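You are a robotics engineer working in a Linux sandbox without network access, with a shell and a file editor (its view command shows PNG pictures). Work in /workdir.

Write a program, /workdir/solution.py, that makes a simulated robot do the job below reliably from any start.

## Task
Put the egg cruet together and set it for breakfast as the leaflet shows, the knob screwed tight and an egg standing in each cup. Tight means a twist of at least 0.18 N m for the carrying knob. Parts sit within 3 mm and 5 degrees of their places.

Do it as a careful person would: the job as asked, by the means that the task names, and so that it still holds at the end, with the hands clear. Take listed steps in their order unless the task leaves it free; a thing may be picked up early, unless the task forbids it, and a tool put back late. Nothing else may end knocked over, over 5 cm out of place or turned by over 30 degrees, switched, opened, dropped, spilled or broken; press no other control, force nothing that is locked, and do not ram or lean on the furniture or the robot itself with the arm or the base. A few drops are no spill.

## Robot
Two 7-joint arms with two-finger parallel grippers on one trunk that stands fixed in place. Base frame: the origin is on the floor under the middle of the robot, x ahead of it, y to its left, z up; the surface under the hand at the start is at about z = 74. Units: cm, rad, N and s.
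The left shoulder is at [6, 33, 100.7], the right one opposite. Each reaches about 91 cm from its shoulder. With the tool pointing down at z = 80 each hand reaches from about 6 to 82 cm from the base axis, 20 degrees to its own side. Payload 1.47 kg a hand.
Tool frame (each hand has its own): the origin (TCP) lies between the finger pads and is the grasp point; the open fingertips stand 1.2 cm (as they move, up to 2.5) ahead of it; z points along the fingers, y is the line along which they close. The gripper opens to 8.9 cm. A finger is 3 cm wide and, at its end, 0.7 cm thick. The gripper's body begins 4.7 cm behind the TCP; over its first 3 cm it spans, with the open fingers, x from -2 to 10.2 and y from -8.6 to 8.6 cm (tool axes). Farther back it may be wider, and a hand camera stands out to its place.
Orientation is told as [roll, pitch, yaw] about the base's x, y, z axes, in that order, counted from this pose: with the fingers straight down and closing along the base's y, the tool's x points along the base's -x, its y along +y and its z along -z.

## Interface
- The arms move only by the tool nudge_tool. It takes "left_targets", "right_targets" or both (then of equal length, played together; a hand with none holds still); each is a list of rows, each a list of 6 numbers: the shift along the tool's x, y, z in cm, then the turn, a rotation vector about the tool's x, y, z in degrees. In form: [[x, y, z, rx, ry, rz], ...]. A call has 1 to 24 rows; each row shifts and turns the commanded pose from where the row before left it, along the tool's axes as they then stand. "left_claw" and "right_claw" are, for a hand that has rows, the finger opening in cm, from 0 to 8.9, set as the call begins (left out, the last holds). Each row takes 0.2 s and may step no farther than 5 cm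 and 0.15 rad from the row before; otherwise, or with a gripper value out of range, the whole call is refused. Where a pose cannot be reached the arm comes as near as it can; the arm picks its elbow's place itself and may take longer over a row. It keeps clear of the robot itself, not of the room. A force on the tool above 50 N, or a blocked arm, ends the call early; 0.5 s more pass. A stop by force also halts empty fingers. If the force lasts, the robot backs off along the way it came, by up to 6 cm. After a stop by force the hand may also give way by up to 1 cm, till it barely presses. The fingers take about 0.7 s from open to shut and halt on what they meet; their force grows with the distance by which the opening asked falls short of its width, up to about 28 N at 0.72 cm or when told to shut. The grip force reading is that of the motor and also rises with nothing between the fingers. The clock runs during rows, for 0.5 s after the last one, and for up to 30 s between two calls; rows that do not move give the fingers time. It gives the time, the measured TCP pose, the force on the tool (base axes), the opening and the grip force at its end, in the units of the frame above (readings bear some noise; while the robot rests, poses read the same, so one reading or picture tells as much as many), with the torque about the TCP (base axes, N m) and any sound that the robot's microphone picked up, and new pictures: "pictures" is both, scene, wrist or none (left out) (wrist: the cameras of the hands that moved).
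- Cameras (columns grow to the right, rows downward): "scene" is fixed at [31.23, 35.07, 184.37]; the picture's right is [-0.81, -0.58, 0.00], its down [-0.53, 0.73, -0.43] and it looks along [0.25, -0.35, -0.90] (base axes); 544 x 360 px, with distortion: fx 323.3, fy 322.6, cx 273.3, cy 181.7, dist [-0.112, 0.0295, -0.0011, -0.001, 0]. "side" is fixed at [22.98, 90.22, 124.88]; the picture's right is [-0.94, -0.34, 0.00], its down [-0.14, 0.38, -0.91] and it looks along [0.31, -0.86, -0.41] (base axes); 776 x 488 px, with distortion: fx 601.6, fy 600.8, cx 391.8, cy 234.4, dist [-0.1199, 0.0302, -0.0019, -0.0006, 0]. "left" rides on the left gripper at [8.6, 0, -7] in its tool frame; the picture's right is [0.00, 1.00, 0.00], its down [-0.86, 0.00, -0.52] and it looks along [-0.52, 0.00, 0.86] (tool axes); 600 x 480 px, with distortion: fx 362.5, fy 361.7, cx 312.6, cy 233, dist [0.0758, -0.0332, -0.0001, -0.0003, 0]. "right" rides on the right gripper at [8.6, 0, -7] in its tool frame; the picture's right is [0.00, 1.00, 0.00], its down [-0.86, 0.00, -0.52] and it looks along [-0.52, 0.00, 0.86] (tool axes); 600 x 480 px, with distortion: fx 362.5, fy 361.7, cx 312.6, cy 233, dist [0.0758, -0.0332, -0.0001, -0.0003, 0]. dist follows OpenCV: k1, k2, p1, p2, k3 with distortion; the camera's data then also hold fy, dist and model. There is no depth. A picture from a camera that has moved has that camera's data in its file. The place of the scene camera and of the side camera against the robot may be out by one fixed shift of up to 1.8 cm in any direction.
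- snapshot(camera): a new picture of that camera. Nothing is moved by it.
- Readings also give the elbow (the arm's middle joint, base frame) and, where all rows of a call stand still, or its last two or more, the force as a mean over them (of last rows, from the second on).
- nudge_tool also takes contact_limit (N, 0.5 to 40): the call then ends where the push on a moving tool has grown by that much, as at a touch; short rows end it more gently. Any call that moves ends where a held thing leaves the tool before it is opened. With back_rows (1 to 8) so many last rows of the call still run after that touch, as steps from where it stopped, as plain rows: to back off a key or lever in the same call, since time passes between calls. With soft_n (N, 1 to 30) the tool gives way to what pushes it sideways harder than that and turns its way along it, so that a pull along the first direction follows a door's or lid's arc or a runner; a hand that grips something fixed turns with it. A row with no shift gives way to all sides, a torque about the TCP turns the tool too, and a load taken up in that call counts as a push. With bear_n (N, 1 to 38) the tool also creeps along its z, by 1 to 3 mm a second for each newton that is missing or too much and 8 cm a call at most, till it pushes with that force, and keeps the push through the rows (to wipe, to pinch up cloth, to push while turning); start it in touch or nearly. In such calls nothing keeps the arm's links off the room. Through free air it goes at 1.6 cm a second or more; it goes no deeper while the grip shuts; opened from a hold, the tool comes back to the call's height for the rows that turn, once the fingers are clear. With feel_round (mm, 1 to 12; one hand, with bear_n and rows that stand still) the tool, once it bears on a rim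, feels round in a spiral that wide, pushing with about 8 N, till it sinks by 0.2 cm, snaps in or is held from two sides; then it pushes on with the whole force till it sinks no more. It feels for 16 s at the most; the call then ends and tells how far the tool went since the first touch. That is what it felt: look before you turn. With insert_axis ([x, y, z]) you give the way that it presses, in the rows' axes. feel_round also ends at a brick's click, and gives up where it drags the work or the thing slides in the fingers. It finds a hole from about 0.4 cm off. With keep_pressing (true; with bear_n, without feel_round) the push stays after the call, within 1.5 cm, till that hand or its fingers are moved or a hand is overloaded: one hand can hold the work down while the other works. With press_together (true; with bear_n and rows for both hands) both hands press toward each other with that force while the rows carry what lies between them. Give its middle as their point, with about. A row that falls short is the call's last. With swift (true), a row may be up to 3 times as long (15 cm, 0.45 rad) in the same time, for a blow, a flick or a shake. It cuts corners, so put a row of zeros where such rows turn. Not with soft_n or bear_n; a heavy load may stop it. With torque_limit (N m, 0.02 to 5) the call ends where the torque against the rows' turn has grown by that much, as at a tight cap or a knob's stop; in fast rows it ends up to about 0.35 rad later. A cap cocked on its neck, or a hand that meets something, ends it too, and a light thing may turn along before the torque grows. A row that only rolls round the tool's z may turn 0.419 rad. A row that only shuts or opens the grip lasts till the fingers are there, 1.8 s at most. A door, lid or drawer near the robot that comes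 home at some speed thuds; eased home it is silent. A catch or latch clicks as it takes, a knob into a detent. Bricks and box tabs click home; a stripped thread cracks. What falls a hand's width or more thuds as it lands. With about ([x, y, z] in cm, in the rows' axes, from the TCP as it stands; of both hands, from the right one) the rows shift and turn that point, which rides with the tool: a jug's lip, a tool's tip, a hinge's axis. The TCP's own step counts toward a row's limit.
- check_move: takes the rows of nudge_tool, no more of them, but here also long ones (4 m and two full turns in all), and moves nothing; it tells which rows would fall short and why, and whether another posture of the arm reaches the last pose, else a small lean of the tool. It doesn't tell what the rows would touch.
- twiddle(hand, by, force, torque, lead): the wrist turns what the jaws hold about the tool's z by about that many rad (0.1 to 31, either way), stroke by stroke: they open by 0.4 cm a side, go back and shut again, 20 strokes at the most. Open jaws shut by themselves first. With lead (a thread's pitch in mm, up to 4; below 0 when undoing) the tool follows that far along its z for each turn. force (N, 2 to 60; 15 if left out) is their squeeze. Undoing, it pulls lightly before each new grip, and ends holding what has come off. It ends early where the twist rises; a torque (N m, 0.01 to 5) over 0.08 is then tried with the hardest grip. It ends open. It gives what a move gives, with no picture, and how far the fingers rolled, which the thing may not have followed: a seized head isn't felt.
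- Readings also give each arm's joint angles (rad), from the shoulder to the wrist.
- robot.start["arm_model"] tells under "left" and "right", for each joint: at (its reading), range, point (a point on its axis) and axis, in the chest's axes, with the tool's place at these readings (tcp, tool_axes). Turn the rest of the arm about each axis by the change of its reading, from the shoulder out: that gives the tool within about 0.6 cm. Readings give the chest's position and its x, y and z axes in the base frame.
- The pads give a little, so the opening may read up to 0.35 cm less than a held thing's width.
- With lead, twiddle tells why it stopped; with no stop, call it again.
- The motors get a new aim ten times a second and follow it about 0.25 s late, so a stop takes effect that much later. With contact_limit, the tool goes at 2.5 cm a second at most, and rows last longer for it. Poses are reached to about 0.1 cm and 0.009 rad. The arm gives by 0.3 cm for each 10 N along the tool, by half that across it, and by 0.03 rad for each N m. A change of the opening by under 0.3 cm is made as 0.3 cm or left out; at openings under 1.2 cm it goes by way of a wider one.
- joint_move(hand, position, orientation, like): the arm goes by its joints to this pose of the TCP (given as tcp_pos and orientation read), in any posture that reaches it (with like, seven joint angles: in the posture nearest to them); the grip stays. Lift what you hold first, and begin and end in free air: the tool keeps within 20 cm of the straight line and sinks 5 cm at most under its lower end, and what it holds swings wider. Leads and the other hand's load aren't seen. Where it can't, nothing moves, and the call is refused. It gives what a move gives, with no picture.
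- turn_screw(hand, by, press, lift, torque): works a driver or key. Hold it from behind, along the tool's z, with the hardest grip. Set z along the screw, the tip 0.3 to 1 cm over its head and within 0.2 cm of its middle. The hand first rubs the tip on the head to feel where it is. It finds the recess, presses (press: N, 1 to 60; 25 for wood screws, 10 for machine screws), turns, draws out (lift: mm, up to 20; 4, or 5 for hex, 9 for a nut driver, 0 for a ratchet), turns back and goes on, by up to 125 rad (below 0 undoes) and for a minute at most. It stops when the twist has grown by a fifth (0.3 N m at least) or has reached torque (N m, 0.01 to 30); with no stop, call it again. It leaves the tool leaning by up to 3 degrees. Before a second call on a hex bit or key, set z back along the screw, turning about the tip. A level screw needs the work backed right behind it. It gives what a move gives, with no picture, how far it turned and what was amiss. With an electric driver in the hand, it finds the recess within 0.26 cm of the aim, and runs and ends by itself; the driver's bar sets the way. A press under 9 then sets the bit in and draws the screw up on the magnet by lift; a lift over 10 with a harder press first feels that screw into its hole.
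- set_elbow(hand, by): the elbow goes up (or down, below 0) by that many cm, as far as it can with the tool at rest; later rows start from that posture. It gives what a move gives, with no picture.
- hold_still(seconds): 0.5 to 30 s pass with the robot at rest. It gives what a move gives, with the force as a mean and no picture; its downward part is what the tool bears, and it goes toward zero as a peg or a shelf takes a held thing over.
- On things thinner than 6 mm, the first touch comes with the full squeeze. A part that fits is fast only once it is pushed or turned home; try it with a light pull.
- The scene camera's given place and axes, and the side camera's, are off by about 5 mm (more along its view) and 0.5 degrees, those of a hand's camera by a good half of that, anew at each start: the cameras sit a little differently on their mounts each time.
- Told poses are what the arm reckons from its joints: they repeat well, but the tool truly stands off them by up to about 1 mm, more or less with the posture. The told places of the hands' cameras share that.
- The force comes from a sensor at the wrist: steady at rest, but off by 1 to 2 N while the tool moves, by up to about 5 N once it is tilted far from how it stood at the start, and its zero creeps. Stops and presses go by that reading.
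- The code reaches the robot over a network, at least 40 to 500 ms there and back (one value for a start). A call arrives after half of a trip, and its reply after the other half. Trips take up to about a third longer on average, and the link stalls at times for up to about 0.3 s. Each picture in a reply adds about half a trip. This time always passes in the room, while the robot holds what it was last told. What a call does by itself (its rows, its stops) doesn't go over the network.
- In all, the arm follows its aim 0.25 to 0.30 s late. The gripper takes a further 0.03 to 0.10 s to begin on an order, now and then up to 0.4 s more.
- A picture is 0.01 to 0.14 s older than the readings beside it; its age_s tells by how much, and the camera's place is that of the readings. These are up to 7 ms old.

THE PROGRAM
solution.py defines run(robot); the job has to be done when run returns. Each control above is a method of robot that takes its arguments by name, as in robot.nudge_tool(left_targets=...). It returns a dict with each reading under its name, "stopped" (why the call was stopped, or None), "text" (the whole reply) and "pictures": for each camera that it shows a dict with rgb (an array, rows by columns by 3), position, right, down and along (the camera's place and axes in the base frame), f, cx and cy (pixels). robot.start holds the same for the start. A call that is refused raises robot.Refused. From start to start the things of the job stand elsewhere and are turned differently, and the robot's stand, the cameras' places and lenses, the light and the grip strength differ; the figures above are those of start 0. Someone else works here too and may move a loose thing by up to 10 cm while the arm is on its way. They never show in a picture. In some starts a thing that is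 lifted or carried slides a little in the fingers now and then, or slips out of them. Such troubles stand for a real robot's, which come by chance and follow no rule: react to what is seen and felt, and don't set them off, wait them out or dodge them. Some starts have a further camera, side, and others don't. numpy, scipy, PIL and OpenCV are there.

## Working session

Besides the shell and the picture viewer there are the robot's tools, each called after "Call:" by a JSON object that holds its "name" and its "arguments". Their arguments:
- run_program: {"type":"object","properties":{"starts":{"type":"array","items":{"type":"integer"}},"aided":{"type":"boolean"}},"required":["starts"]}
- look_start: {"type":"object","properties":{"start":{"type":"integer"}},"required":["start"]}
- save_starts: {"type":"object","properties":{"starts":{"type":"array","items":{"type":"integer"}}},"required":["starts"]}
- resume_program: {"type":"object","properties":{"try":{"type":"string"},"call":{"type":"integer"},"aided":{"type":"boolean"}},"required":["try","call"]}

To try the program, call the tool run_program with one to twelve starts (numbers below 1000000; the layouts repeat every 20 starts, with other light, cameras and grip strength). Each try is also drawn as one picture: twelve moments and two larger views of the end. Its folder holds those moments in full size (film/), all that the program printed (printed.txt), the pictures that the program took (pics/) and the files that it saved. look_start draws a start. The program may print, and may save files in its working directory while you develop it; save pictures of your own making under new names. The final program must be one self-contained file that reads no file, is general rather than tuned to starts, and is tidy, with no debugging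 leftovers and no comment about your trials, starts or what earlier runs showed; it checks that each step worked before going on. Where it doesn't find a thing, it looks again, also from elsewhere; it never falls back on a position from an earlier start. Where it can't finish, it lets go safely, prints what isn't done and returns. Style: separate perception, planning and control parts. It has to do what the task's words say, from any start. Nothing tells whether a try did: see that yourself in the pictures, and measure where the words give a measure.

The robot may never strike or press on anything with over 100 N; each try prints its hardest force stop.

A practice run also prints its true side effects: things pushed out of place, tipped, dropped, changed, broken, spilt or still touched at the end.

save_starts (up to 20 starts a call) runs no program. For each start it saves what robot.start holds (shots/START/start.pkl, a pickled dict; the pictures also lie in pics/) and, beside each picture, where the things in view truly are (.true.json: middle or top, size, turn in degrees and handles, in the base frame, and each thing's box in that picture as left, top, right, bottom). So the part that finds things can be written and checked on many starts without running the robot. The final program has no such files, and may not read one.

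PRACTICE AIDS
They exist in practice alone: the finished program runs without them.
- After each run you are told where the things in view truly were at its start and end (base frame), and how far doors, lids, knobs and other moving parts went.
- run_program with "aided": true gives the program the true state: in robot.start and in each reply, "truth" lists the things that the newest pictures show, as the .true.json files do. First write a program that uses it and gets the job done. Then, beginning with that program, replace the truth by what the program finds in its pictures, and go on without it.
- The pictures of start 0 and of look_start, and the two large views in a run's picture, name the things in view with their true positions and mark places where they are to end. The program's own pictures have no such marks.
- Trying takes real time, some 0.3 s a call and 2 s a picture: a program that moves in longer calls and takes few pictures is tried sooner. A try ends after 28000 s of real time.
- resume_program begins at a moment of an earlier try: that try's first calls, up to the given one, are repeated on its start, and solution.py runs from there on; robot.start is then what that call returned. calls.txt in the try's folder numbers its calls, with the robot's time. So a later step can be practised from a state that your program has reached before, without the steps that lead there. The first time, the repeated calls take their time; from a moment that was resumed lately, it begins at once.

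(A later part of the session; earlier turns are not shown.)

```bash
cd /workdir/dev; cat ../src/44_grips.py ../src/46_transfers.py
```

```text
@dataclass
class Grip:
    """A way to hold a thing: the tool's pose in the thing's frame. An exact grip will do for the final placing.

    Fingers that come at the thing askew need some extra width.
    """
    tool: np.ndarray
    width: float
    cost: float
    exact: bool
    extra: float = 0.0


def pad_spots(width, spots):
    """The tool's poses, with their costs, that bring spots of the pads (x, inset from the tip) to the origin."""
    return [(FINGERS_DOWN @ shift(x=-x, z=inset - fingertip(width)), cost) for x, inset, cost in spots]


def pitch_range(limit):
    return np.append(span(limit, 15), (-7.5, 7.5))


def crosswise(height, width, spots, steepest=45, spin=0, cost=0.0, pitches=pitch_range(135)):
    """Grips that close square to the thing's z, at that height; those pitched up to steepest are exact."""
    return [Grip(shift(z=height) @ turn(Z, spin) @ turn(Y, pitch) @ spot, width, cost + extra + 0.5 * (0 < pitch <= 60),
                 abs(pitch) <= steepest)
            for pitch in pitches for spot, extra in pad_spots(width, spots)]


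def endwise(model, inset):
    """Grips on the two ends, which serve only to fetch a lying thing."""
    return [Grip(shift(z=model.height / 2) @ turn(X, side) @ spot, model.height, extra, False)
            for side in (-90, 90) for spot, extra in pad_spots(model.height, [(0, inset, 1.5), (0, 0.3, 2.5)])]


def pinch(height, pitch):
    """The grip on a lying spoon's stem that brings the pads' lowest corner just past its middle."""
    lean = np.radians(90 - abs(pitch))
    x = np.sign(pitch * lean) * 1.5 - np.sign(pitch) * 0.2 * np.sin(lean)
    cost = 2 + 0.1 * abs(height - 5.5) + 0.5 * abs(np.sin(2 * lean))
    return crosswise(height, 0.7, [(x, 0.2 * np.cos(lean), cost)], -1, pitches=(pitch,))[0]


DEEP, SHALLOW, CORNERS = [(0, 1.5, 0)], [(0, 0.7, 0.4)], [(-0.7, 0.6, 0.9), (0.7, 0.6, 0.9)]
TIPS = [(0, 0, 0), (-1.35, 0.05, 0.6), (1.35, 0.05, 0.6)]
BOWL, BOWL_HEIGHT, BOWL_WIDTH = [(0, 1.3, 0), (-0.5, 1.3, 0.2), (0.5, 1.3, 0.2)], 10.2, 2.1
GRIPS = {
    COLUMN: crosswise(4.6, 2.4, DEEP + SHALLOW + CORNERS, 30) + endwise(COLUMN, 0.7),
    BAR: crosswise(0.5, 2.6, [(0, 0.25, 0)], spin=90, pitches=(0,))
    + crosswise(0.5, 2.6, [(-1.0, 0.15, 1.5), (1.0, 0.15, 1.5)], spin=90, pitches=span(30, 10))
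    + [Grip(shift(y=y, z=0.5) @ turn(Z, 90) @ spot, 2.6, cost, False)
       for y in (-4.5, 4.5) for spot, cost in pad_spots(2.6, [(0, 0.25, 1)])],
    KNOB: crosswise(4.35, 2.8, [(0, 1.0, 0)], 0) + crosswise(4.3, 2.8, [(0, 0.5, 0.5)] + CORNERS, -1)
    + endwise(KNOB, 0.6),
    CUP: crosswise(4.25, 4.9, DEEP + SHALLOW + CORNERS) + crosswise(0.4, 3.4, SHALLOW, -1, cost=1.5)
    + endwise(CUP, 1.2),
    EGG: crosswise(2.62, 4.2, TIPS) + crosswise(2.9, 4.15, TIPS, cost=1.5, pitches=pitch_range(45))
    + crosswise(2.6, 4.25, [(0, 1.0, 0)] + CORNERS, -1) + endwise(EGG, 1.0),
    POT: crosswise(3.7, 2.9, DEEP + SHALLOW + CORNERS) + endwise(POT, 0.7),
    SPOON: crosswise(BOWL_HEIGHT, 0.7, BOWL, 30, 90, pitches=np.arange(-45, 20, 7.5))
    + crosswise(BOWL_HEIGHT, 0.7, BOWL, 30, 90, cost=1.5, pitches=(22.5, 30, 45))
    + [pinch(height, side * pitch)
       for height in (4.8, 6.6) for side in (-1, 1) for pitch in (30, 37.5, 45, 52.5, 60, 75, 90, 105, 120)],
}
# Where fingers can pinch a thing anyhow: a frame whose z runs along that stretch, the stretch's ends, and its width.
SHANKS = {COLUMN: (np.eye(4), 0.4, 4.5, 2.4), KNOB: (np.eye(4), 3.8, 4.8, 2.8), CUP: (np.eye(4), 3.8, 4.3, 4.8),
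          EGG: (np.eye(4), 2.3, 2.9, 4.25), POT: (np.eye(4), 0.8, 4.4, 2.9), SPOON: (np.eye(4), 1.0, 7.6, 0.7),
          BAR: (shift(z=0.5) @ turn(X, -90) @ turn(Z, 90), -5.6, 5.6, 2.6)}


def bites(tools):
    """How far the pads reach over the bar's two long sides, and how far over its two faces."""
    edges = place(inverse(tools), lattice((-1.3, 1.3), (0, BAR.height), span(5.6, 0.4))[:, [0, 2, 1]])
    covered = np.minimum(1.5 - np.abs(edges[..., 0]), fingertip(2.6) - edges[..., 2])
    depths = covered.reshape(len(tools), 2, 2, -1).max(3)
    return depths.max(2).min(1), depths.min(2).max(1)


def rough_grips(model, samples):
    """Tool poses in the thing's frame, extra widths and costs for rows of numbers.

    They tell the place along the shank, the roll round it, the skew against it, the pitch and the spot on the pads.
    """
    axis, first, last, width = SHANKS[model]
    along, roll, skew, pitch, x, inset = samples.T
    tools = axis @ shift(z=along) @ turn(Z, roll) @ turn(X, skew) @ turn(Y, pitch) @ FINGERS_DOWN \
        @ shift(x=-x, z=inset - fingertip(width))
    extras = 3.0 * np.abs(np.tan(np.radians(skew))) + width * (1 / np.cos(np.radians(skew)) - 1)
    off_middle = (2 * along - first - last) / (last - first)
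    costs = (skew / 15) ** 2 + 0.5 * x ** 2 + ramp(-inset, -0.7, -0.1) + off_middle ** 2
    if model is BAR:
        sine, cosine = np.abs([np.sin(np.radians(roll)), np.cos(np.radians(roll))])
        extras += 2.6 * cosine + sine - 2.6
        on_sides, on_faces = bites(tools)
        costs += np.where(sine < 0.6, 4 * sine ** 2 + 20 * ramp(-on_sides, -0.6, 0),
                          1 + 4 * cosine ** 2 + 3 * inset + 20 * ramp(-on_faces, -1.0, -0.3))
    return tools, extras, costs


BACK_OFF, LEAST_PLAY, TRANSFER_COST = 6.0, 0.7, 5.0
SKIM, OVER_BAR = 0.5, 10.0  # how far a fallen spoon is raised to draw it along, and to have it clear of the cruet
RANDOM = np.random.default_rng(0)


@dataclass
class Reach:
    """How a hand stands at a place: the tool's pose, the arm's joints, and the way from there out into free air."""
    cost: float
    tool: np.ndarray
    joints: np.ndarray
    way: np.ndarray


@dataclass
class Transfer:
    """One move of a part by one hand.

    With no target the part is only brought out into the open; with its source as the target it is only set right.
    """
    body: Kinematics
    grip: Grip
    source: Place
    pick: Reach
    target: Place = None
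    put: Reach = None

    @property
    def strain(self):
        return self.grip.cost + self.pick.cost

    @property
    def cost(self):
        """Hard reaches count extra, so that two easy moves go before a hard one; a fetch has more moves to follow."""
        reaches = np.array([self.strain, self.put.cost if self.put else 2 * TRANSFER_COST])
        return TRANSFER_COST + (reaches + 2 * np.maximum(reaches - 4, 0)).sum()


def tightness(gaps, floor):
    """A cost for a hand's gaps to other things and to the tops."""
    return 4 * ramp(-gaps, -1.2, -0.1) ** 2 + ramp(-floor, -0.35, -0.08)


class Planner:
    """Finds a string of transfers, with stops in between to change grip or hand, that brings a part to a goal."""

    def __init__(self, scene, bodies, part, grips=None):
        self.scene, self.bodies, self.part, self.model = scene, bodies, part, part.model
        cups = [cup for cup in scene.parts if part.model is EGG and cup.model is CUP and scene.seat_of(CUP, cup.pose)]
        self.flats = sum((CUP.solids.at(cup.pose) for cup in cups), scene.flats().widened(0.35))
        self.obstacles = scene.obstacles(part, *cups)
        self.grips = grips or GRIPS[part.model]
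        self.known = {}

    def hand_gaps(self, tools, widths, ways, rise, least=0.1):
        """The hand's least gap to other things on its way in and out, and its gap to the tops."""
        spheres = place(tools, hand_centres(widths))
        closed = place(tools, hand_centres(widths - LEAST_PLAY))
        floor = np.minimum(self.flats.clearance(spheres, HAND_RADII), self.flats.clearance(closed, HAND_RADII))
        gaps = np.where(floor > least - 0.02, 1.5, least)
        for back, up in ((0, 0), (0.25, 0), (0.6, 0), (1, 0), (0, 1.5), (0, 3), (0, 0.7 * rise), (0, rise)):
            rows = gaps > least
            shifted = spheres[rows] + (up * Z + back * ways[rows])[:, None]
            gaps[rows] = np.minimum(gaps[rows], self.obstacles.clearance(shifted, HAND_RADII, 1.5))
        return gaps, floor

    def snag_costs(self, tools):
        """A cost for putting the fingers just where they have failed before."""
        costs = np.zeros(len(tools))
        for snag in self.scene.snags:
            way = inverse(snag) @ tools
            near = np.linalg.norm(way[:, :3, 3], axis=1) < 0.8
            costs += 2.5 * (near & (way[:, 2, 2] > 0.98) & (way[:, 1, 1] ** 2 > 0.95))
        return costs

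    def jam_costs(self, pose, tools, samples):
        """A cost for skewed grips on the bar that can't swing it square, since it would run into something."""
        squared = tools @ inverse(rough_grips(BAR, samples * [1, 1, 0, 1, 1, 1])[0])
        rim = lattice((-1.2, 1.2), span(6.4, 1.6), (0.5,))
        gaps = (self.scene.flats() + self.obstacles).clearance(place(np.vstack([squared, [pose]]), rim), 0 * rim[:, 0])
        return 8 * ramp(min(gaps[-1], 0) - gaps[:-1], 0.05, 0.35)

    def arm_costs(self, body, tools, ways, rise):
        """Postures for the tool poses, with a cost that is infinite where the arm can't work there."""
        joints, fine = body.solve(tools, wall=self.scene.wall)
        costs, rival = body.awkwardness(joints), resting_arm(body.other, self.scene)
        solids = self.flats + self.obstacles + rival
        for ends in (tools, frame(origin=ways) @ tools, shift(z=rise) @ tools):
            postures, reached = body.solve(ends, joints)
            gaps = solids.clearance(body.spheres(body.links(postures)), ARM_SPHERES[:, 4])
            fine &= reached & (gaps > 1.0) & (np.abs(postures - joints).max(1) < 0.9)
            costs = np.maximum(costs, body.awkwardness(postures) + ramp(-gaps, -3, -1))
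        fine &= rival.clearance(*Load(FULL_OPENING).spheres(shift(z=rise) @ tools)) > 2
        return joints, np.where(fine, costs, np.inf)

    def reaches(self, station):
        """The best reach at the station for each arm and grip that have one."""
        if station in self.known:
            return self.known[station]
        usable = [k for k, grip in enumerate(self.grips) if grip.exact or not station.name]
        numbers = np.tile(usable, len(self.model.twins))
        tools = products(station.pose @ self.model.twins, [self.grips[k].tool for k in usable])
        tilts, slopes = angle(tools[:, :3, 2], -Z), np.abs(tools[:, 2, 1])
        keep = (tilts < 80) & (slopes < 0.62)
        numbers, tools, costs = numbers[keep], tools[keep], (0.6 * (tilts / 45) ** 2 + 3 * slopes)[keep]
        widths = np.array([self.grips[k].width + LEAST_PLAY for k in numbers])
        ways = -BACK_OFF * tools[:, :3, 2]
        gaps, floor = self.hand_gaps(tools, widths, ways, station.rise)
        costs += tightness(gaps, floor) + self.snag_costs(tools)
        best = self.known[station] = {}
        for body in self.bodies:
            rows = np.flatnonzero((gaps > 0.1) & body.may_reach(tools))
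            joints, extras = self.arm_costs(body, tools[rows], ways[rows], station.rise) if len(rows) else ((), ())
            for row, posture, extra in zip(rows, joints, extras):
                key, cost = (body, numbers[row]), costs[row] + extra
                if cost < (best[key].cost if key in best else np.inf):
                    best[key] = Reach(cost, tools[row], posture, ways[row])
        return best

    def opening(self, grip, reach, station):
        """The opening that leaves most room both to the part and to its neighbours."""
        plays = np.array([2.4, 1.8, 1.2, LEAST_PLAY])
        widths, tools = grip.width + grip.extra + plays, np.tile(reach.tool, (len(plays), 1, 1))
        gaps, _ = self.hand_gaps(tools, widths, np.tile(reach.way, (len(plays), 1)), station.rise)
        return widths[np.minimum(gaps, plays / 2).argmax()]

    def transfer(self, source, target):
        """The best single move between two stations, as a list that is empty if there is none."""
        picks = self.reaches(source)
        puts = self.reaches(target) if picks else {}
        options = [Transfer(key[0], self.grips[key[1]], source, picks[key], target, puts[key])
                   for key in picks if key in puts]
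        return sorted(options, key=lambda option: option.cost)[:1]

    def squaring(self, goal):
        """A pinch that sets a spoon right in its place, as a list that is empty if there is none.

        The fingers come wide open, so they pass its bowl however that is turned, and the other spoons' too.
        """
        planner = Planner(self.scene, self.bodies, self.part,
                          [replace(grip, extra=BOWL_WIDTH - grip.width) for grip in self.grips])
        planner.obstacles = self.scene.obstacles(*(part for part in self.scene.parts if part.model is SPOON))
        return planner.transfer(goal, goal)

    def rough_reaches(self, body, source, samples):
        """Costs and reaches for rough grips; the last number of each turns the way out from backward to upward.

        A hand that just fails to fit gets a high but finite cost, which tells a search where to go on.
        """
        tools, extras, costs = rough_grips(self.model, samples[:, :6])
        tools = source.pose @ tools
        upward = unit(Z - tools[:, :3, 1] * tools[:, 2:3, 1])
        ways = BACK_OFF * unit(samples[:, 6:] * upward - (1 - samples[:, 6:]) * tools[:, :3, 2])
        rows = np.flatnonzero((angle(tools[:, :3, 2], -Z) < 65) & body.may_reach(tools) & (costs < 20))
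        gaps, floor = self.hand_gaps(tools[rows], SHANKS[self.model][3] + extras[rows] + LEAST_PLAY, ways[rows],
                                     source.rise, -0.8)
        overlap = -np.minimum([gaps, floor], 0).sum(0)
        costs[rows] += tightness(gaps, floor) + self.snag_costs(tools[rows]) \
            + 20 * (np.minimum(gaps, floor) < 0.1) + 20 * overlap
        if self.model is BAR and len(rows):
            costs[rows] += self.jam_costs(source.pose, tools[rows], samples[rows, :6])
        rows = rows[costs[rows].argsort()[:400]]
        joints, strains = self.arm_costs(body, tools[rows], ways[rows], source.rise) if len(rows) else ((), ())
        options = [(Reach(costs[row] + strain, tools[row], posture, ways[row]), extras[row], samples[row])
                   for row, posture, strain in zip(rows, joints, strains) if np.isfinite(strain)]
        return sorted(options, key=lambda option: option[0].cost)

    def fetch(self, source):
        """A move that gets a part out of a tight corner by a rough grip, as a list that is empty if there is none.

        The grip is found by a random search that closes in on the best ones.
        """
        _, first, last, width = SHANKS[self.model]
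        limits = np.array([(first, last), (-180, 180), (-25, 25), (-180, 180), (-1.2, 1.2), (0.1, 1.2), (0, 1)])
        steps, options = np.array([0.5, 8, 6, 8, 0.4, 0.2, 0.3]), []
        for body in self.bodies:
            best = self.rough_reaches(body, source, RANDOM.uniform(*limits.T, (20000, 7)))[:30]
            for scale in (1, 1, 0.6, 0.6, 0.3) if best else ():
                samples = np.repeat([sample for *_, sample in best], 30, 0)
                samples = np.clip(samples + scale * steps * RANDOM.normal(size=samples.shape), *limits.T)
                best = sorted(best + self.rough_reaches(body, source, samples), key=lambda option: option[0].cost)[:30]
            options += [Transfer(body, Grip(inverse(source.pose) @ reach.tool, width, 0.0, False, extra), source, reach)
                        for reach, extra, _ in best[:1] if reach.cost < 20]
        return sorted(options, key=lambda option: option.cost)[:1]

    def way_aside(self, tool, load):
        """The shortest level shift that brings a held part out from under what overhangs it, or else the best one."""
        def gap(aside):
            path = np.vstack([np.outer(np.linspace(0, 1, 25), aside) + SKIM * Z,
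                              aside + np.outer(np.arange(SKIM, OVER_BAR, 0.4), Z)])
            return self.obstacles.clearance(*load.spheres(frame(origin=path) @ tool)).min()

        enough, best = min(self.obstacles.clearance(*load.spheres(tool[None]))[0] - 0.1, -0.3), 0 * X
        for length in (3, 6, 9):
            if gap(best) < enough:
                best = max([best, *length * turn(Z, np.arange(0, 360, 15))[:, :3, 0]], key=gap)
        return best

    def free_spots(self):
        """Level, roomy spots before the base: toward the left, in the middle and toward the right."""
        middle = self.scene.base[:3, 3]
        spots = middle + lattice(np.arange(-27, 9, 1.5), span(39, 1.5))
        spots[:, 2] = self.scene.ground(spots)
        ring = 4.5 * turn(Z, span(180, 45))[:, :3, 0]
        level = np.all([self.scene.ground(spots + way) == spots[:, 2] for way in ring], 0)
        spots = spots[level & (spots[:, 2] < middle[2] - 0.3)]
        room = np.minimum(self.obstacles.distances(spots + 1.5 * Z).min(0), 9)
        return [spots[(room - 0.15 * np.linalg.norm(spots - (middle[0] - 15, y, middle[2]), axis=1)).argmax()]
                for y in (middle[1] + 14, middle[1] / 2, middle[1] - 14)]

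    def stops(self, tilts=()):
        """Stations where the part can wait: standing ones, and lying ones at its usual tilt or at the given tilts."""
        spots = [shift(*spot) for spot in self.free_spots()]
        standing = [holder for holder in self.scene.holders
                    if holder.model is self.model and self.scene.vacant(holder, self.part)]
        if self.model is SPOON:
            spots = [shift(z=0.15) @ spot for spot in spots]
            standing = [replace(holder, pose=holder.pose @ turn(Z, spin))
                        for holder in standing for spin in (0, 45, 90, 135)]
        if self.model.stands:
            standing = [Place(self.model, spot) for spot in spots]
        lying = self.model.resting(tilts or (self.model.rests[self.model.turned],), 45)
        return standing, [Place(self.model, pose) for pose in products(spots, lying)]

    def plan(self, source, goal):
        """The cheapest string of transfers that is found, or an empty one; an unscrewed knob is first set aside."""
        def total(string):
            return sum(step.cost for step in string) if string else np.inf

        best, (standing, lying) = self.transfer(source, goal), self.stops()
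        if source.name == "knob":
            return [Transfer(step.body, step.grip, source, step.pick) for step in best]
        if self.model is SPOON and source.name == goal.name:
            twist = np.degrees(rotation_between(SPOON.aligned(source.pose, goal.pose), goal.pose)[2])
            if abs(twist) > 4 or not best:
                return self.squaring(goal) or best
        fair_cost = TRANSFER_COST + (5.0 if source.in_rack else 2.5)
        for stops in ([[stop] for stop in standing], [[stop] for stop in lying],
                      [[first, second] for first in lying + standing for second in standing]):
            if stops and total(best) > (len(stops[0]) + 1) * fair_cost:
                for waits in stops:
                    string = []
                    for leg in zip([source] + waits, waits + [goal]):
                        string = (step := self.transfer(*leg)) and string + step
                        if not string:
                            break
                    best = min(best, string, key=total)
        strain = best[0].strain if best else np.inf
        if not source.name and not source.in_rack and (not best or strain > 6 and not self.part.fetched):
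            best = [step for step in self.fetch(source) if step.strain < strain - 3] or best
        return best


def viewpoints(scene, body, joints, part, count=2):
    """Tool poses and postures from which a hand's camera has a part well in sight, and what they cost together.

    For a part that has shown badly they are picked partly by chance, so that it is seen from ever new sides.
    """
    leans = np.concatenate([np.eye(4)[None], products(turn(Z, np.arange(0, 360, 45)), turn(Y, (20, 40)))])
    spots = products(products(leans, FINGERS_DOWN @ turn(Z, np.arange(0, 360, 45))), shift(z=(-11, -15, -20)))
    tools, blockers = shift(*part.centre) @ spots, scene.obstacles(part)
    solids = scene.flats() + scene.obstacles() + resting_arm(body.other, scene)
    tools = tools[body.may_reach(tools) & (solids.clearance(*Load(FULL_OPENING).spheres(tools)) > 2.5)]
    if not len(tools):
        return [], np.inf
    postures, fine = body.solve(tools, wall=scene.wall)
    fine &= solids.clearance(body.spheres(body.links(postures)), ARM_SPHERES[:, 4]) > 2.5
    rays = place(tools, CAMERA[:3, 3]) - part.centre
    points = place(part.pose, part.model.hull[::len(part.model.hull) // 40])
    blockers = blockers[blockers.distances(part.centre)[:, 0] < 14]
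    hidden = np.array([blockers.block(points, part.centre + ray).mean() for ray in rays])
    costs = np.where(fine, 0.7 * body.awkwardness(postures) + 4 * hidden + np.abs(angle(rays, Z) - 42) / 25
                     + 0.15 * (np.linalg.norm(rays, axis=1) - 20), np.inf)
    costs += RANDOM.uniform(0, 2, len(costs)) * (part.quality < SURE)
    chosen, total = [], 0
    for _ in range(count):
        ranks = costs + 0.1 * np.abs(postures - joints).sum(1)
        best = ranks.argmin()
        if np.isfinite(costs[best]):
            chosen.append((tools[best], postures[best]))
        total, joints = total + costs[best], postures[best]
        costs += 4 * (1 - np.sin(np.radians(angle(rays * [1, 1, 0], rays[best] * [1, 1, 0])))) \
            + 3 * ramp(-angle(rays, rays[best]), -50, -20)
    return chosen, total
```

```bash
cd /workdir/dev; cat ../src/50_control.py ../src/52_arms.py ../src/32_fit.py
```

```text
# ======================================================================================
# Control
# ======================================================================================


class Trouble(Exception):
    """A step went wrong; looking again and starting it afresh may help."""


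class Refusal(Trouble):
    """The robot didn't take a call, and nothing has moved."""


class Bump(Trouble):
    """An arm was stopped on a way that was thought to be free."""


class Slip(Trouble):
    """A part has left the fingers at the pose that it now has."""

    def __init__(self, part):
        super().__init__(f"the {part.model.name} slipped out of the fingers")
        self.part = part


class Arm:
    """One arm with its hand and camera. Poses are in the frame that its camera's data are told in."""

    def __init__(self, robot, hand):
        self.robot, self.hand = robot, hand
        self.body = Kinematics(robot.start, hand)
        self.mount, self.offset, self.bias = np.eye(4), np.zeros(3), np.zeros(3)
        self.hold = None
        self.take(robot.start)

    def take(self, reply):
        readings = {key.removeprefix(self.hand + "_"): value for key, value in reply.items()}
        axes = Rotation.from_euler("xyz", readings["orientation"]).as_matrix()
        self.pose = frame(axes, readings["tcp_pos"] + self.bias + self.offset) @ FINGERS_DOWN
        self.joints = np.array(readings["joint angles"])
        self.width = readings["gripper_width"]
        self.force, self.torque = np.array(readings["force"]), np.array(readings["ft_torque"])
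        self.stopped = reply.get("stopped")
        return reply

    def call(self, control, **arguments):
        try:
            reply = self.take(getattr(self.robot, control)(**arguments))
        except self.robot.Refused as refusal:
            raise Refusal(f"{control} was refused: {refusal}") from refusal
        if self.hold and (self.width < self.hold.width / 2 or "left the tool" in (self.stopped or "")):
            dbg('SLIP', self.hold.width, self.width, self.pose[:3, 3])  #DBG
            hold, self.hold = self.hold, None
            hold.part.pose = self.pose @ hold.pose
            raise Slip(hold.part)
        return reply

    def nudge(self, rows, claw=None, **options):
        if claw is not None:
            options[self.hand + "_claw"] = float(np.clip(claw, 0, FULL_OPENING))
        return self.call("nudge_tool", **{self.hand + "_targets": np.asarray(rows, float).tolist()}, **options)

    def rows(self, start, target, pace):
        way, rotation = (target - start)[:3, 3], start[:3, :3].T @ rotation_between(start, target)
        count = int(max(1, np.ceil(np.linalg.norm(way) / pace), np.ceil(np.linalg.norm(rotation) / 0.1)))
        axes = start[:3, :3] @ Rotation.from_rotvec(np.outer(np.arange(count) / count, rotation)).as_matrix()
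        return np.hstack([way @ axes, np.tile(np.degrees(rotation), (count, 1))]) / count

    def glide(self, *legs, **options):
        """Move the tool straight along (target, cm per row) legs; tells whether it got there unstopped."""
        starts = [self.pose] + [target for target, _ in legs]
        rows = np.concatenate([self.rows(start, *leg) for start, leg in zip(starts, legs)])
        for first in range(0, len(rows), 24):
            self.nudge(rows[first:first + 24], **options)
            if self.stopped:
                return False
        return True

    def swing(self, joints, target=None):
        """Go by the joints to a posture, or else by nudges along the same way; the target is the exact end pose."""
        target = self.body.tool(joints[None])[0] if target is None else target
        orientation = Rotation.from_matrix((target @ FINGERS_DOWN)[:3, :3]).as_euler("xyz")
        try:
            self.call("joint_move", hand=self.hand, position=(target[:3, 3] - self.bias - self.offset).tolist(),
                      orientation=orientation.tolist(), like=joints.tolist())
        except Refusal:
            poses = list(self.body.tool(between(self.joints, joints, 0.08))[:-1]) + [target]
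            self.glide(*[(pose, 3.0) for pose in poses], contact_limit=10)
            dbg('nudged instead', (self.pose - target)[:3, 3], self.joints - joints)  #DBG
        if self.stopped:
            raise Bump(f"the {self.hand} arm was stopped: {self.stopped}")
        if np.linalg.norm((self.pose - target)[:3, 3]) > 2:
            raise Trouble(f"the {self.hand} arm didn't get where it should")

    def pass_through(self, postures):
        """Go from posture to posture as long as the arm takes them; tells whether it did to the end."""
        for posture in postures:
            self.swing(posture)
            if np.abs(self.joints - posture).max() > 0.6:
                dbg('other posture', self.joints, posture)  #DBG
                return False
        return True

    def set_opening(self, width):
        self.nudge(np.zeros((1, 6)), width)

    def view_of(self, picture):
        view = View(picture, self.mount, self.offset)
        tool = view.told @ inverse(CAMERA)
        self.bias += (tool - self.pose)[:3, 3]
        self.pose = tool
        view.hand = finger_solids(self.width).at(tool)
        return view

    def look(self, opening=None):
        return self.view_of(self.nudge(np.zeros((1, 6)), opening, pictures="wrist")["pictures"][self.hand])

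    @property
    def load(self):
        hold = self.hold
        return Load(self.width, place(hold.pose, hold.part.model.hull[::19])) if hold else Load(self.width)


class Arms:
    """Both arms, of which one is at work while the other keeps out of its way."""

    def __init__(self, left, right, scene):
        self.left, self.right, self.scene = left, right, scene
        left.body.other, right.body.other = right.body, left.body
        self.busy = right

    def __iter__(self):
        return iter((self.left, self.right))

    def in_turn(self):
        """Both arms, the one at work first."""
        return sorted(self, key=lambda arm: arm is not self.busy)

    def travel(self, arm, target, joints=None, room=-np.inf):
        """Go through free air to a pose, in a posture like the given one, if the arm has that much room there."""
        scene, other = self.scene, self.right if arm is self.left else self.left
        if self.busy is other:
            self.park(other)
        self.busy = arm
        (joints,), (reached,) = arm.body.solve(target[None], joints, scene.wall if joints is None else None)
        if not reached:
            raise Trouble("a pose is out of reach")
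        solids = scene.flats() + scene.obstacles(arm.hold and arm.hold.part) + arm_solids(other.body, other.joints)
        for _ in range(3):
            route = Route(arm.body, arm.joints, joints, arm.load, solids)
            postures = route.find(scene.level, scene.wall) if route.end_gaps[:, 1].min() > room else None
            if postures is None:
                dbg('no route', arm.hand, arm.joints, joints, target[:3, 3])  #DBG
                break
            if arm.pass_through(postures[:-1]):
                arm.swing(joints, target)
                return
        raise Trouble("there is no clear way")

    def try_travel(self, arm, target, joints):
        """Travel to a pose if there is a way and room to spare there; tells whether the arm went."""
        try:
            self.travel(arm, target, joints, room=1.0)
        except (Bump, Slip):
            raise
        except Trouble:
            dbg('tour', sys.exc_info()[1])  #DBG
            return False
        return True

    def park(self, arm):
        self.travel(arm, rest_pose(arm.body, self.scene))
        self.busy = None

    def draw_up(self, arm):
        """Lift an empty hand out from among the things, whose places may have changed."""
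        rise = self.scene.level + 18 - arm.pose[2, 3]
        inward = unit((arm.body.shoulder - arm.pose[:3, 3]) * [1, 1, 0])
        options = frame(origin=rise * Z + np.outer((0, 1.5, 3, 5), inward)) @ arm.pose
        if rise > 0:
            arm.glide((options[arm.body.solve(options, arm.joints)[1].argmax()], 1.0), contact_limit=12)

    def tour(self, arm, stops):
        """Pictures from those of the stops, each a pose with its posture or None, that the arm can get to."""
        views = []
        for pose, joints in stops:
            if self.try_travel(arm, pose, joints):
                if arm.width < FULL_OPENING - 0.3:
                    arm.set_opening(FULL_OPENING)
                views.append(arm.look())
        return views


@dataclass
class Trace:
    """A model's visible edge points in one view, set against the edges of the picture."""
    points: np.ndarray
    normals: np.ndarray
    gradients: np.ndarray
    offsets: np.ndarray
    lengths: np.ndarray
    sureness: np.ndarray
    in_sight: float

    def jacobian(self, pivot):
        """How the offsets answer to a shift and to a turn about the pivot."""
        return np.hstack([self.gradients, np.cross(self.points - pivot, self.gradients)])


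def trace(model, pose, view, blockers, reach, drift=(0, 0)):
    points, tangents, shows = (part[0] for part in model.edges(place(inverse(pose), view.eye)[None]))
    points, tangents = place(pose, points[shows]), tangents[shows] @ pose[:3, :3].T
    clear = view.sees(points, blockers)
    if clear.sum() < 8:
        return None
    points, tangents = points[clear], tangents[clear]
    pixels, depth = view.project(points)
    along = view.project(points + 0.01 * tangents)[0] - pixels
    normals = unit(along[:, ::-1] * [1, -1])
    gradients = np.column_stack([normals * view.focal, -((pixels - view.centre) * normals).sum(1)])
    offsets, sureness = view.find_edges(pixels + drift, normals, reach)
    lengths = np.minimum(np.linalg.norm(along, axis=1) * depth / (0.01 * view.focal[0]), 1)
    return Trace(points, normals, gradients / depth[:, None] @ view.pose[:3, :3].T,
                 offsets, lengths, sureness, clear.mean())


def robust_step(jacobian, offsets, weights, prior, excess, reach):
    """Least squares that gives up on stray edges; prior is an information matrix, excess the way from its mean."""
    step = np.zeros(jacobian.shape[1])
    for scale in np.geomspace(reach, max(0.3 * reach, 0.9), 5):
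        trust = 0.5 * weights / (1 + ((offsets - jacobian @ step) / scale) ** 2) ** 2
        step = np.linalg.solve(jacobian.T @ (jacobian * trust[:, None]) + prior,
                               jacobian.T @ (trust * offsets) - prior @ excess)
    return step


@dataclass
class Fit:
    """A pose with the share of its outline that lies on edges and of its paint that is right, and how likely it is.

    Sight counts the views that had it in sight, each by the share of the outline it could see.
    """
    pose: np.ndarray
    outline: float = 0.0
    paint: float = 0.0
    sight: float = 0.0
    odds: float = 1.0

    @property
    def quality(self):
        return self.outline * (0.3 + 0.7 * self.paint) * min(1.0, 0.5 + self.sight) * self.odds


FREE = (1.0, 1.0, 1.0, 0.3, 0.3, 0.3)
LEVEL = (1.0, 1.0, 0.05, 0.002, 0.002, 0.1)
SQUARE = (1.0, 1.0, 0.01, 0.002, 0.002, 0.1)
NUDGED = (0.15, 0.15, 0.005, 5e-4, 5e-4, 3e-3)
SLIDING = (0.3, 0.3, 0.005, 5e-4, 5e-4, 0.03)
SHIFTED = (0.3, 0.3, 0.15, 5e-4, 5e-4, 0.01)


def fit(model, pose, views, blockers=NOTHING, spread=FREE, axes=np.eye(3), reaches=(6, 4, 3, 2)):
    """Pull a pose onto the edges in the views; spread says how far it may go, along and about the axes.

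    Each view but the last may be a pixel or so off, so the result agrees best with the last one.
    """
    slack = np.repeat([1.2] * (len(views) - 1) + [0.3], 2)
    prior = np.diag(np.concatenate([np.zeros(6), slack ** -2]))
    basis = np.kron(np.eye(2), axes)
    prior[:6, :6] = basis @ np.diag(np.array(spread) ** -2.0) @ basis.T
    excess = np.zeros(len(prior))
    for reach in reaches:
        pivot = model.centre(pose)
        traces = {k: t for k, view in enumerate(views)
                  if (t := trace(model, pose, view, blockers, reach, excess[6 + 2 * k:8 + 2 * k]))}
        if not traces:
            return Fit(pose)
        jacobian = np.vstack([np.hstack([t.jacobian(pivot), np.kron(np.eye(len(views))[k], t.normals)])
                              for k, t in traces.items()])
        offsets, lengths, sureness = (np.concatenate([getattr(t, name) for t in traces.values()])
                                      for name in ("offsets", "lengths", "sureness"))
        step = robust_step(jacobian, offsets, lengths * sureness, prior, excess, reach)
        excess += step
        pose = moved(pose, step[:6], pivot)
    on_edge = sureness * np.exp(-0.5 * ((offsets - jacobian @ step) / 1.1) ** 2)
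    return Fit(pose, np.average(on_edge, weights=lengths), paint_agreement(model, pose, views, blockers),
               sum(t.in_sight for t in traces.values()))


def paint_agreement(model, pose, views, blockers):
    values = []
    for view in views:
        spots, paints, facing = model.paint(place(inverse(pose), view.eye)[None])
        spots = place(pose, spots)
        shows = facing[0] & view.sees(spots, blockers)
        columns, rows = np.rint(view.project(spots[shows])[0]).clip(0, view.size - 1).astype(int).T
        values += list(view.cues[DIRECTIONS + paints[shows], rows, columns] / 255)
    return np.mean(values) if values else 0.5


def tones(pose, views, blockers):
    """How light the spots on a pot's body are against the pale things round it."""
    values = []
    for view in views:
        spots, _, facing = POT.paint(place(inverse(pose), view.eye)[None])
        spots = place(pose, spots[facing[0] & (spots[:, 2] < 4)])
        pixels = view.project(spots[view.sees(spots, blockers)])[0]
        values += list((view.lookup(view.image, pixels) / view.white).mean(1))
    return values


def spread_picks(weights, count):
    """For each row of weights, so many indices spread evenly over its weight."""
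    sums = np.cumsum(weights + 1e-9, axis=1)
    marks = (np.arange(count) + 0.5) / count * sums[:, -1:]
    return (sums[:, None] < marks[..., None]).sum(2)


def match(model, poses, shifts, view, edge_count=48, paint_count=12):
    """How much the view looks like the model at each pose (rows) moved by each shift (columns)."""
    eyes = place(inverse(poses), view.eye - shifts.mean(0))
    points, tangents, shows = model.edges(eyes)
    lengths = np.linalg.norm(np.cross(tangents, unit(eyes[:, None] - points)), axis=2)
    picks = spread_picks(shows * lengths, edge_count)[..., None]
    points, tangents = np.take_along_axis(points, picks, 1), np.take_along_axis(tangents, picks, 1)
    central = shift(*shifts.mean(0)) @ poses
    along = view.project(place(central, points + 0.01 * tangents))[0] - view.project(place(central, points))[0]
    directions = np.rint(np.arctan2(-along[..., 0], along[..., 1]) * DIRECTIONS / np.pi).astype(int) % DIRECTIONS
    spots, paints, facing = model.paint(eyes)
    picks = spread_picks(facing, paint_count)
    channels = np.concatenate([directions, DIRECTIONS + paints[picks]], 1).astype(np.int32)
    lens = view.pose[:3, :3] @ np.array([[view.focal[0], 0, 0], [0, view.focal[1], 0], [*(view.centre + 0.5), 1]])
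    rays = ((place(poses, np.concatenate([points, spots[picks]], 1)) - view.eye) @ lens).astype(np.float32)
    steps = (shifts @ lens).astype(np.float32)
    depth = np.maximum(rays[..., 2:] + steps[:, 2], 1)
    columns, rows = (((rays[..., k:k + 1] + steps[:, k]) / depth).clip(0, int(view.size[k]) - 1).astype(np.int32)
                     for k in (0, 1))
    values = view.cues.ravel().take((channels[..., None] * int(view.size[1]) + rows) * int(view.size[0]) + columns)
    return values[:, :edge_count].mean(1) / 255 * (0.3 + 0.7 * values[:, edge_count:].mean(1) / 255)


def best_matches(model, poses, shifts, views, count, apart=1.0):
    """The best scores over all views with their poses; each differs from the better ones in place or direction."""
    centres = model.centre(poses).mean(0) + shifts
    total, weight = np.zeros((len(poses), len(shifts))), np.full(len(shifts), 0.15)
    for view in views:
        sees = view.sees(centres) if model.height else np.ones(len(shifts), bool)
        if sees.any():
            total[:, sees] += match(model, poses, shifts[sees], view)
            weight += sees
    scores, found = total / weight, []
    for _ in range(count):
        row, column = np.unravel_index(scores.argmax(), scores.shape)
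        if scores[row, column] <= 0:
            break
        found.append((scores[row, column], shift(*shifts[column]) @ poses[row]))
        alike = angle(poses[:, :3, 2], poses[row, :3, 2]) < 40
        scores[np.ix_(alike, np.linalg.norm(shifts - shifts[column], axis=1) <= apart)] = 0
    return found


def calibrate(views, base):
    """The correction to a hand camera's told mount, and the base's pose, from views of the base."""
    spread = np.concatenate([[1, 1, 0.07, 0.002, 0.002, 0.1], [0.4] * 3, [0.007] * 3, [0.8] * 2 * len(views)])
    excess, mount = np.zeros(len(spread)), np.eye(4)
    sights = [fit(BASE, pose, [view], POST.at(pose), LEVEL[:2] + (0.5,) + LEVEL[3:]) for view in views
              for _, pose in best_matches(BASE, base[None], lattice(span(1.6, 0.1), span(1.6, 0.1)), [view], 1)]
    targets = []
    for view, sight in zip(views, sights):
        found = trace(BASE, sight.pose, view, POST.at(sight.pose), 2) if sight.quality > 0.35 else None
        if found:
            pixels = view.project(found.points)[0] + found.offsets[:, None] * found.normals
            targets.append((view, place(inverse(sight.pose), found.points), pixels, found))
    for reach in (30, 8, 3, 2) if targets else ():
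        rows, offsets = [], []
        for k, (view, local, pixels, found) in enumerate(targets):
            view.pose = view.told @ mount
            camera = -found.jacobian(view.eye) @ np.kron(np.eye(2), view.pose[:3, :3])
            rows.append(np.hstack([found.jacobian(base[:3, 3]), camera, np.kron(np.eye(len(views))[k], found.normals)]))
            miss = pixels - view.project(place(base, local))[0] - excess[12 + 2 * k:14 + 2 * k]
            offsets.append((miss * found.normals).sum(1))
        weights = np.concatenate([found.sureness * found.lengths for *_, found in targets])
        step = robust_step(np.vstack(rows), np.concatenate(offsets), weights, np.diag(spread ** -2), excess, reach)
        excess += step
        base, mount = moved(base, step[:6], base[:3, 3]), mount @ moved(np.eye(4), step[6:12], np.zeros(3))
    return mount, base, len(targets)
```

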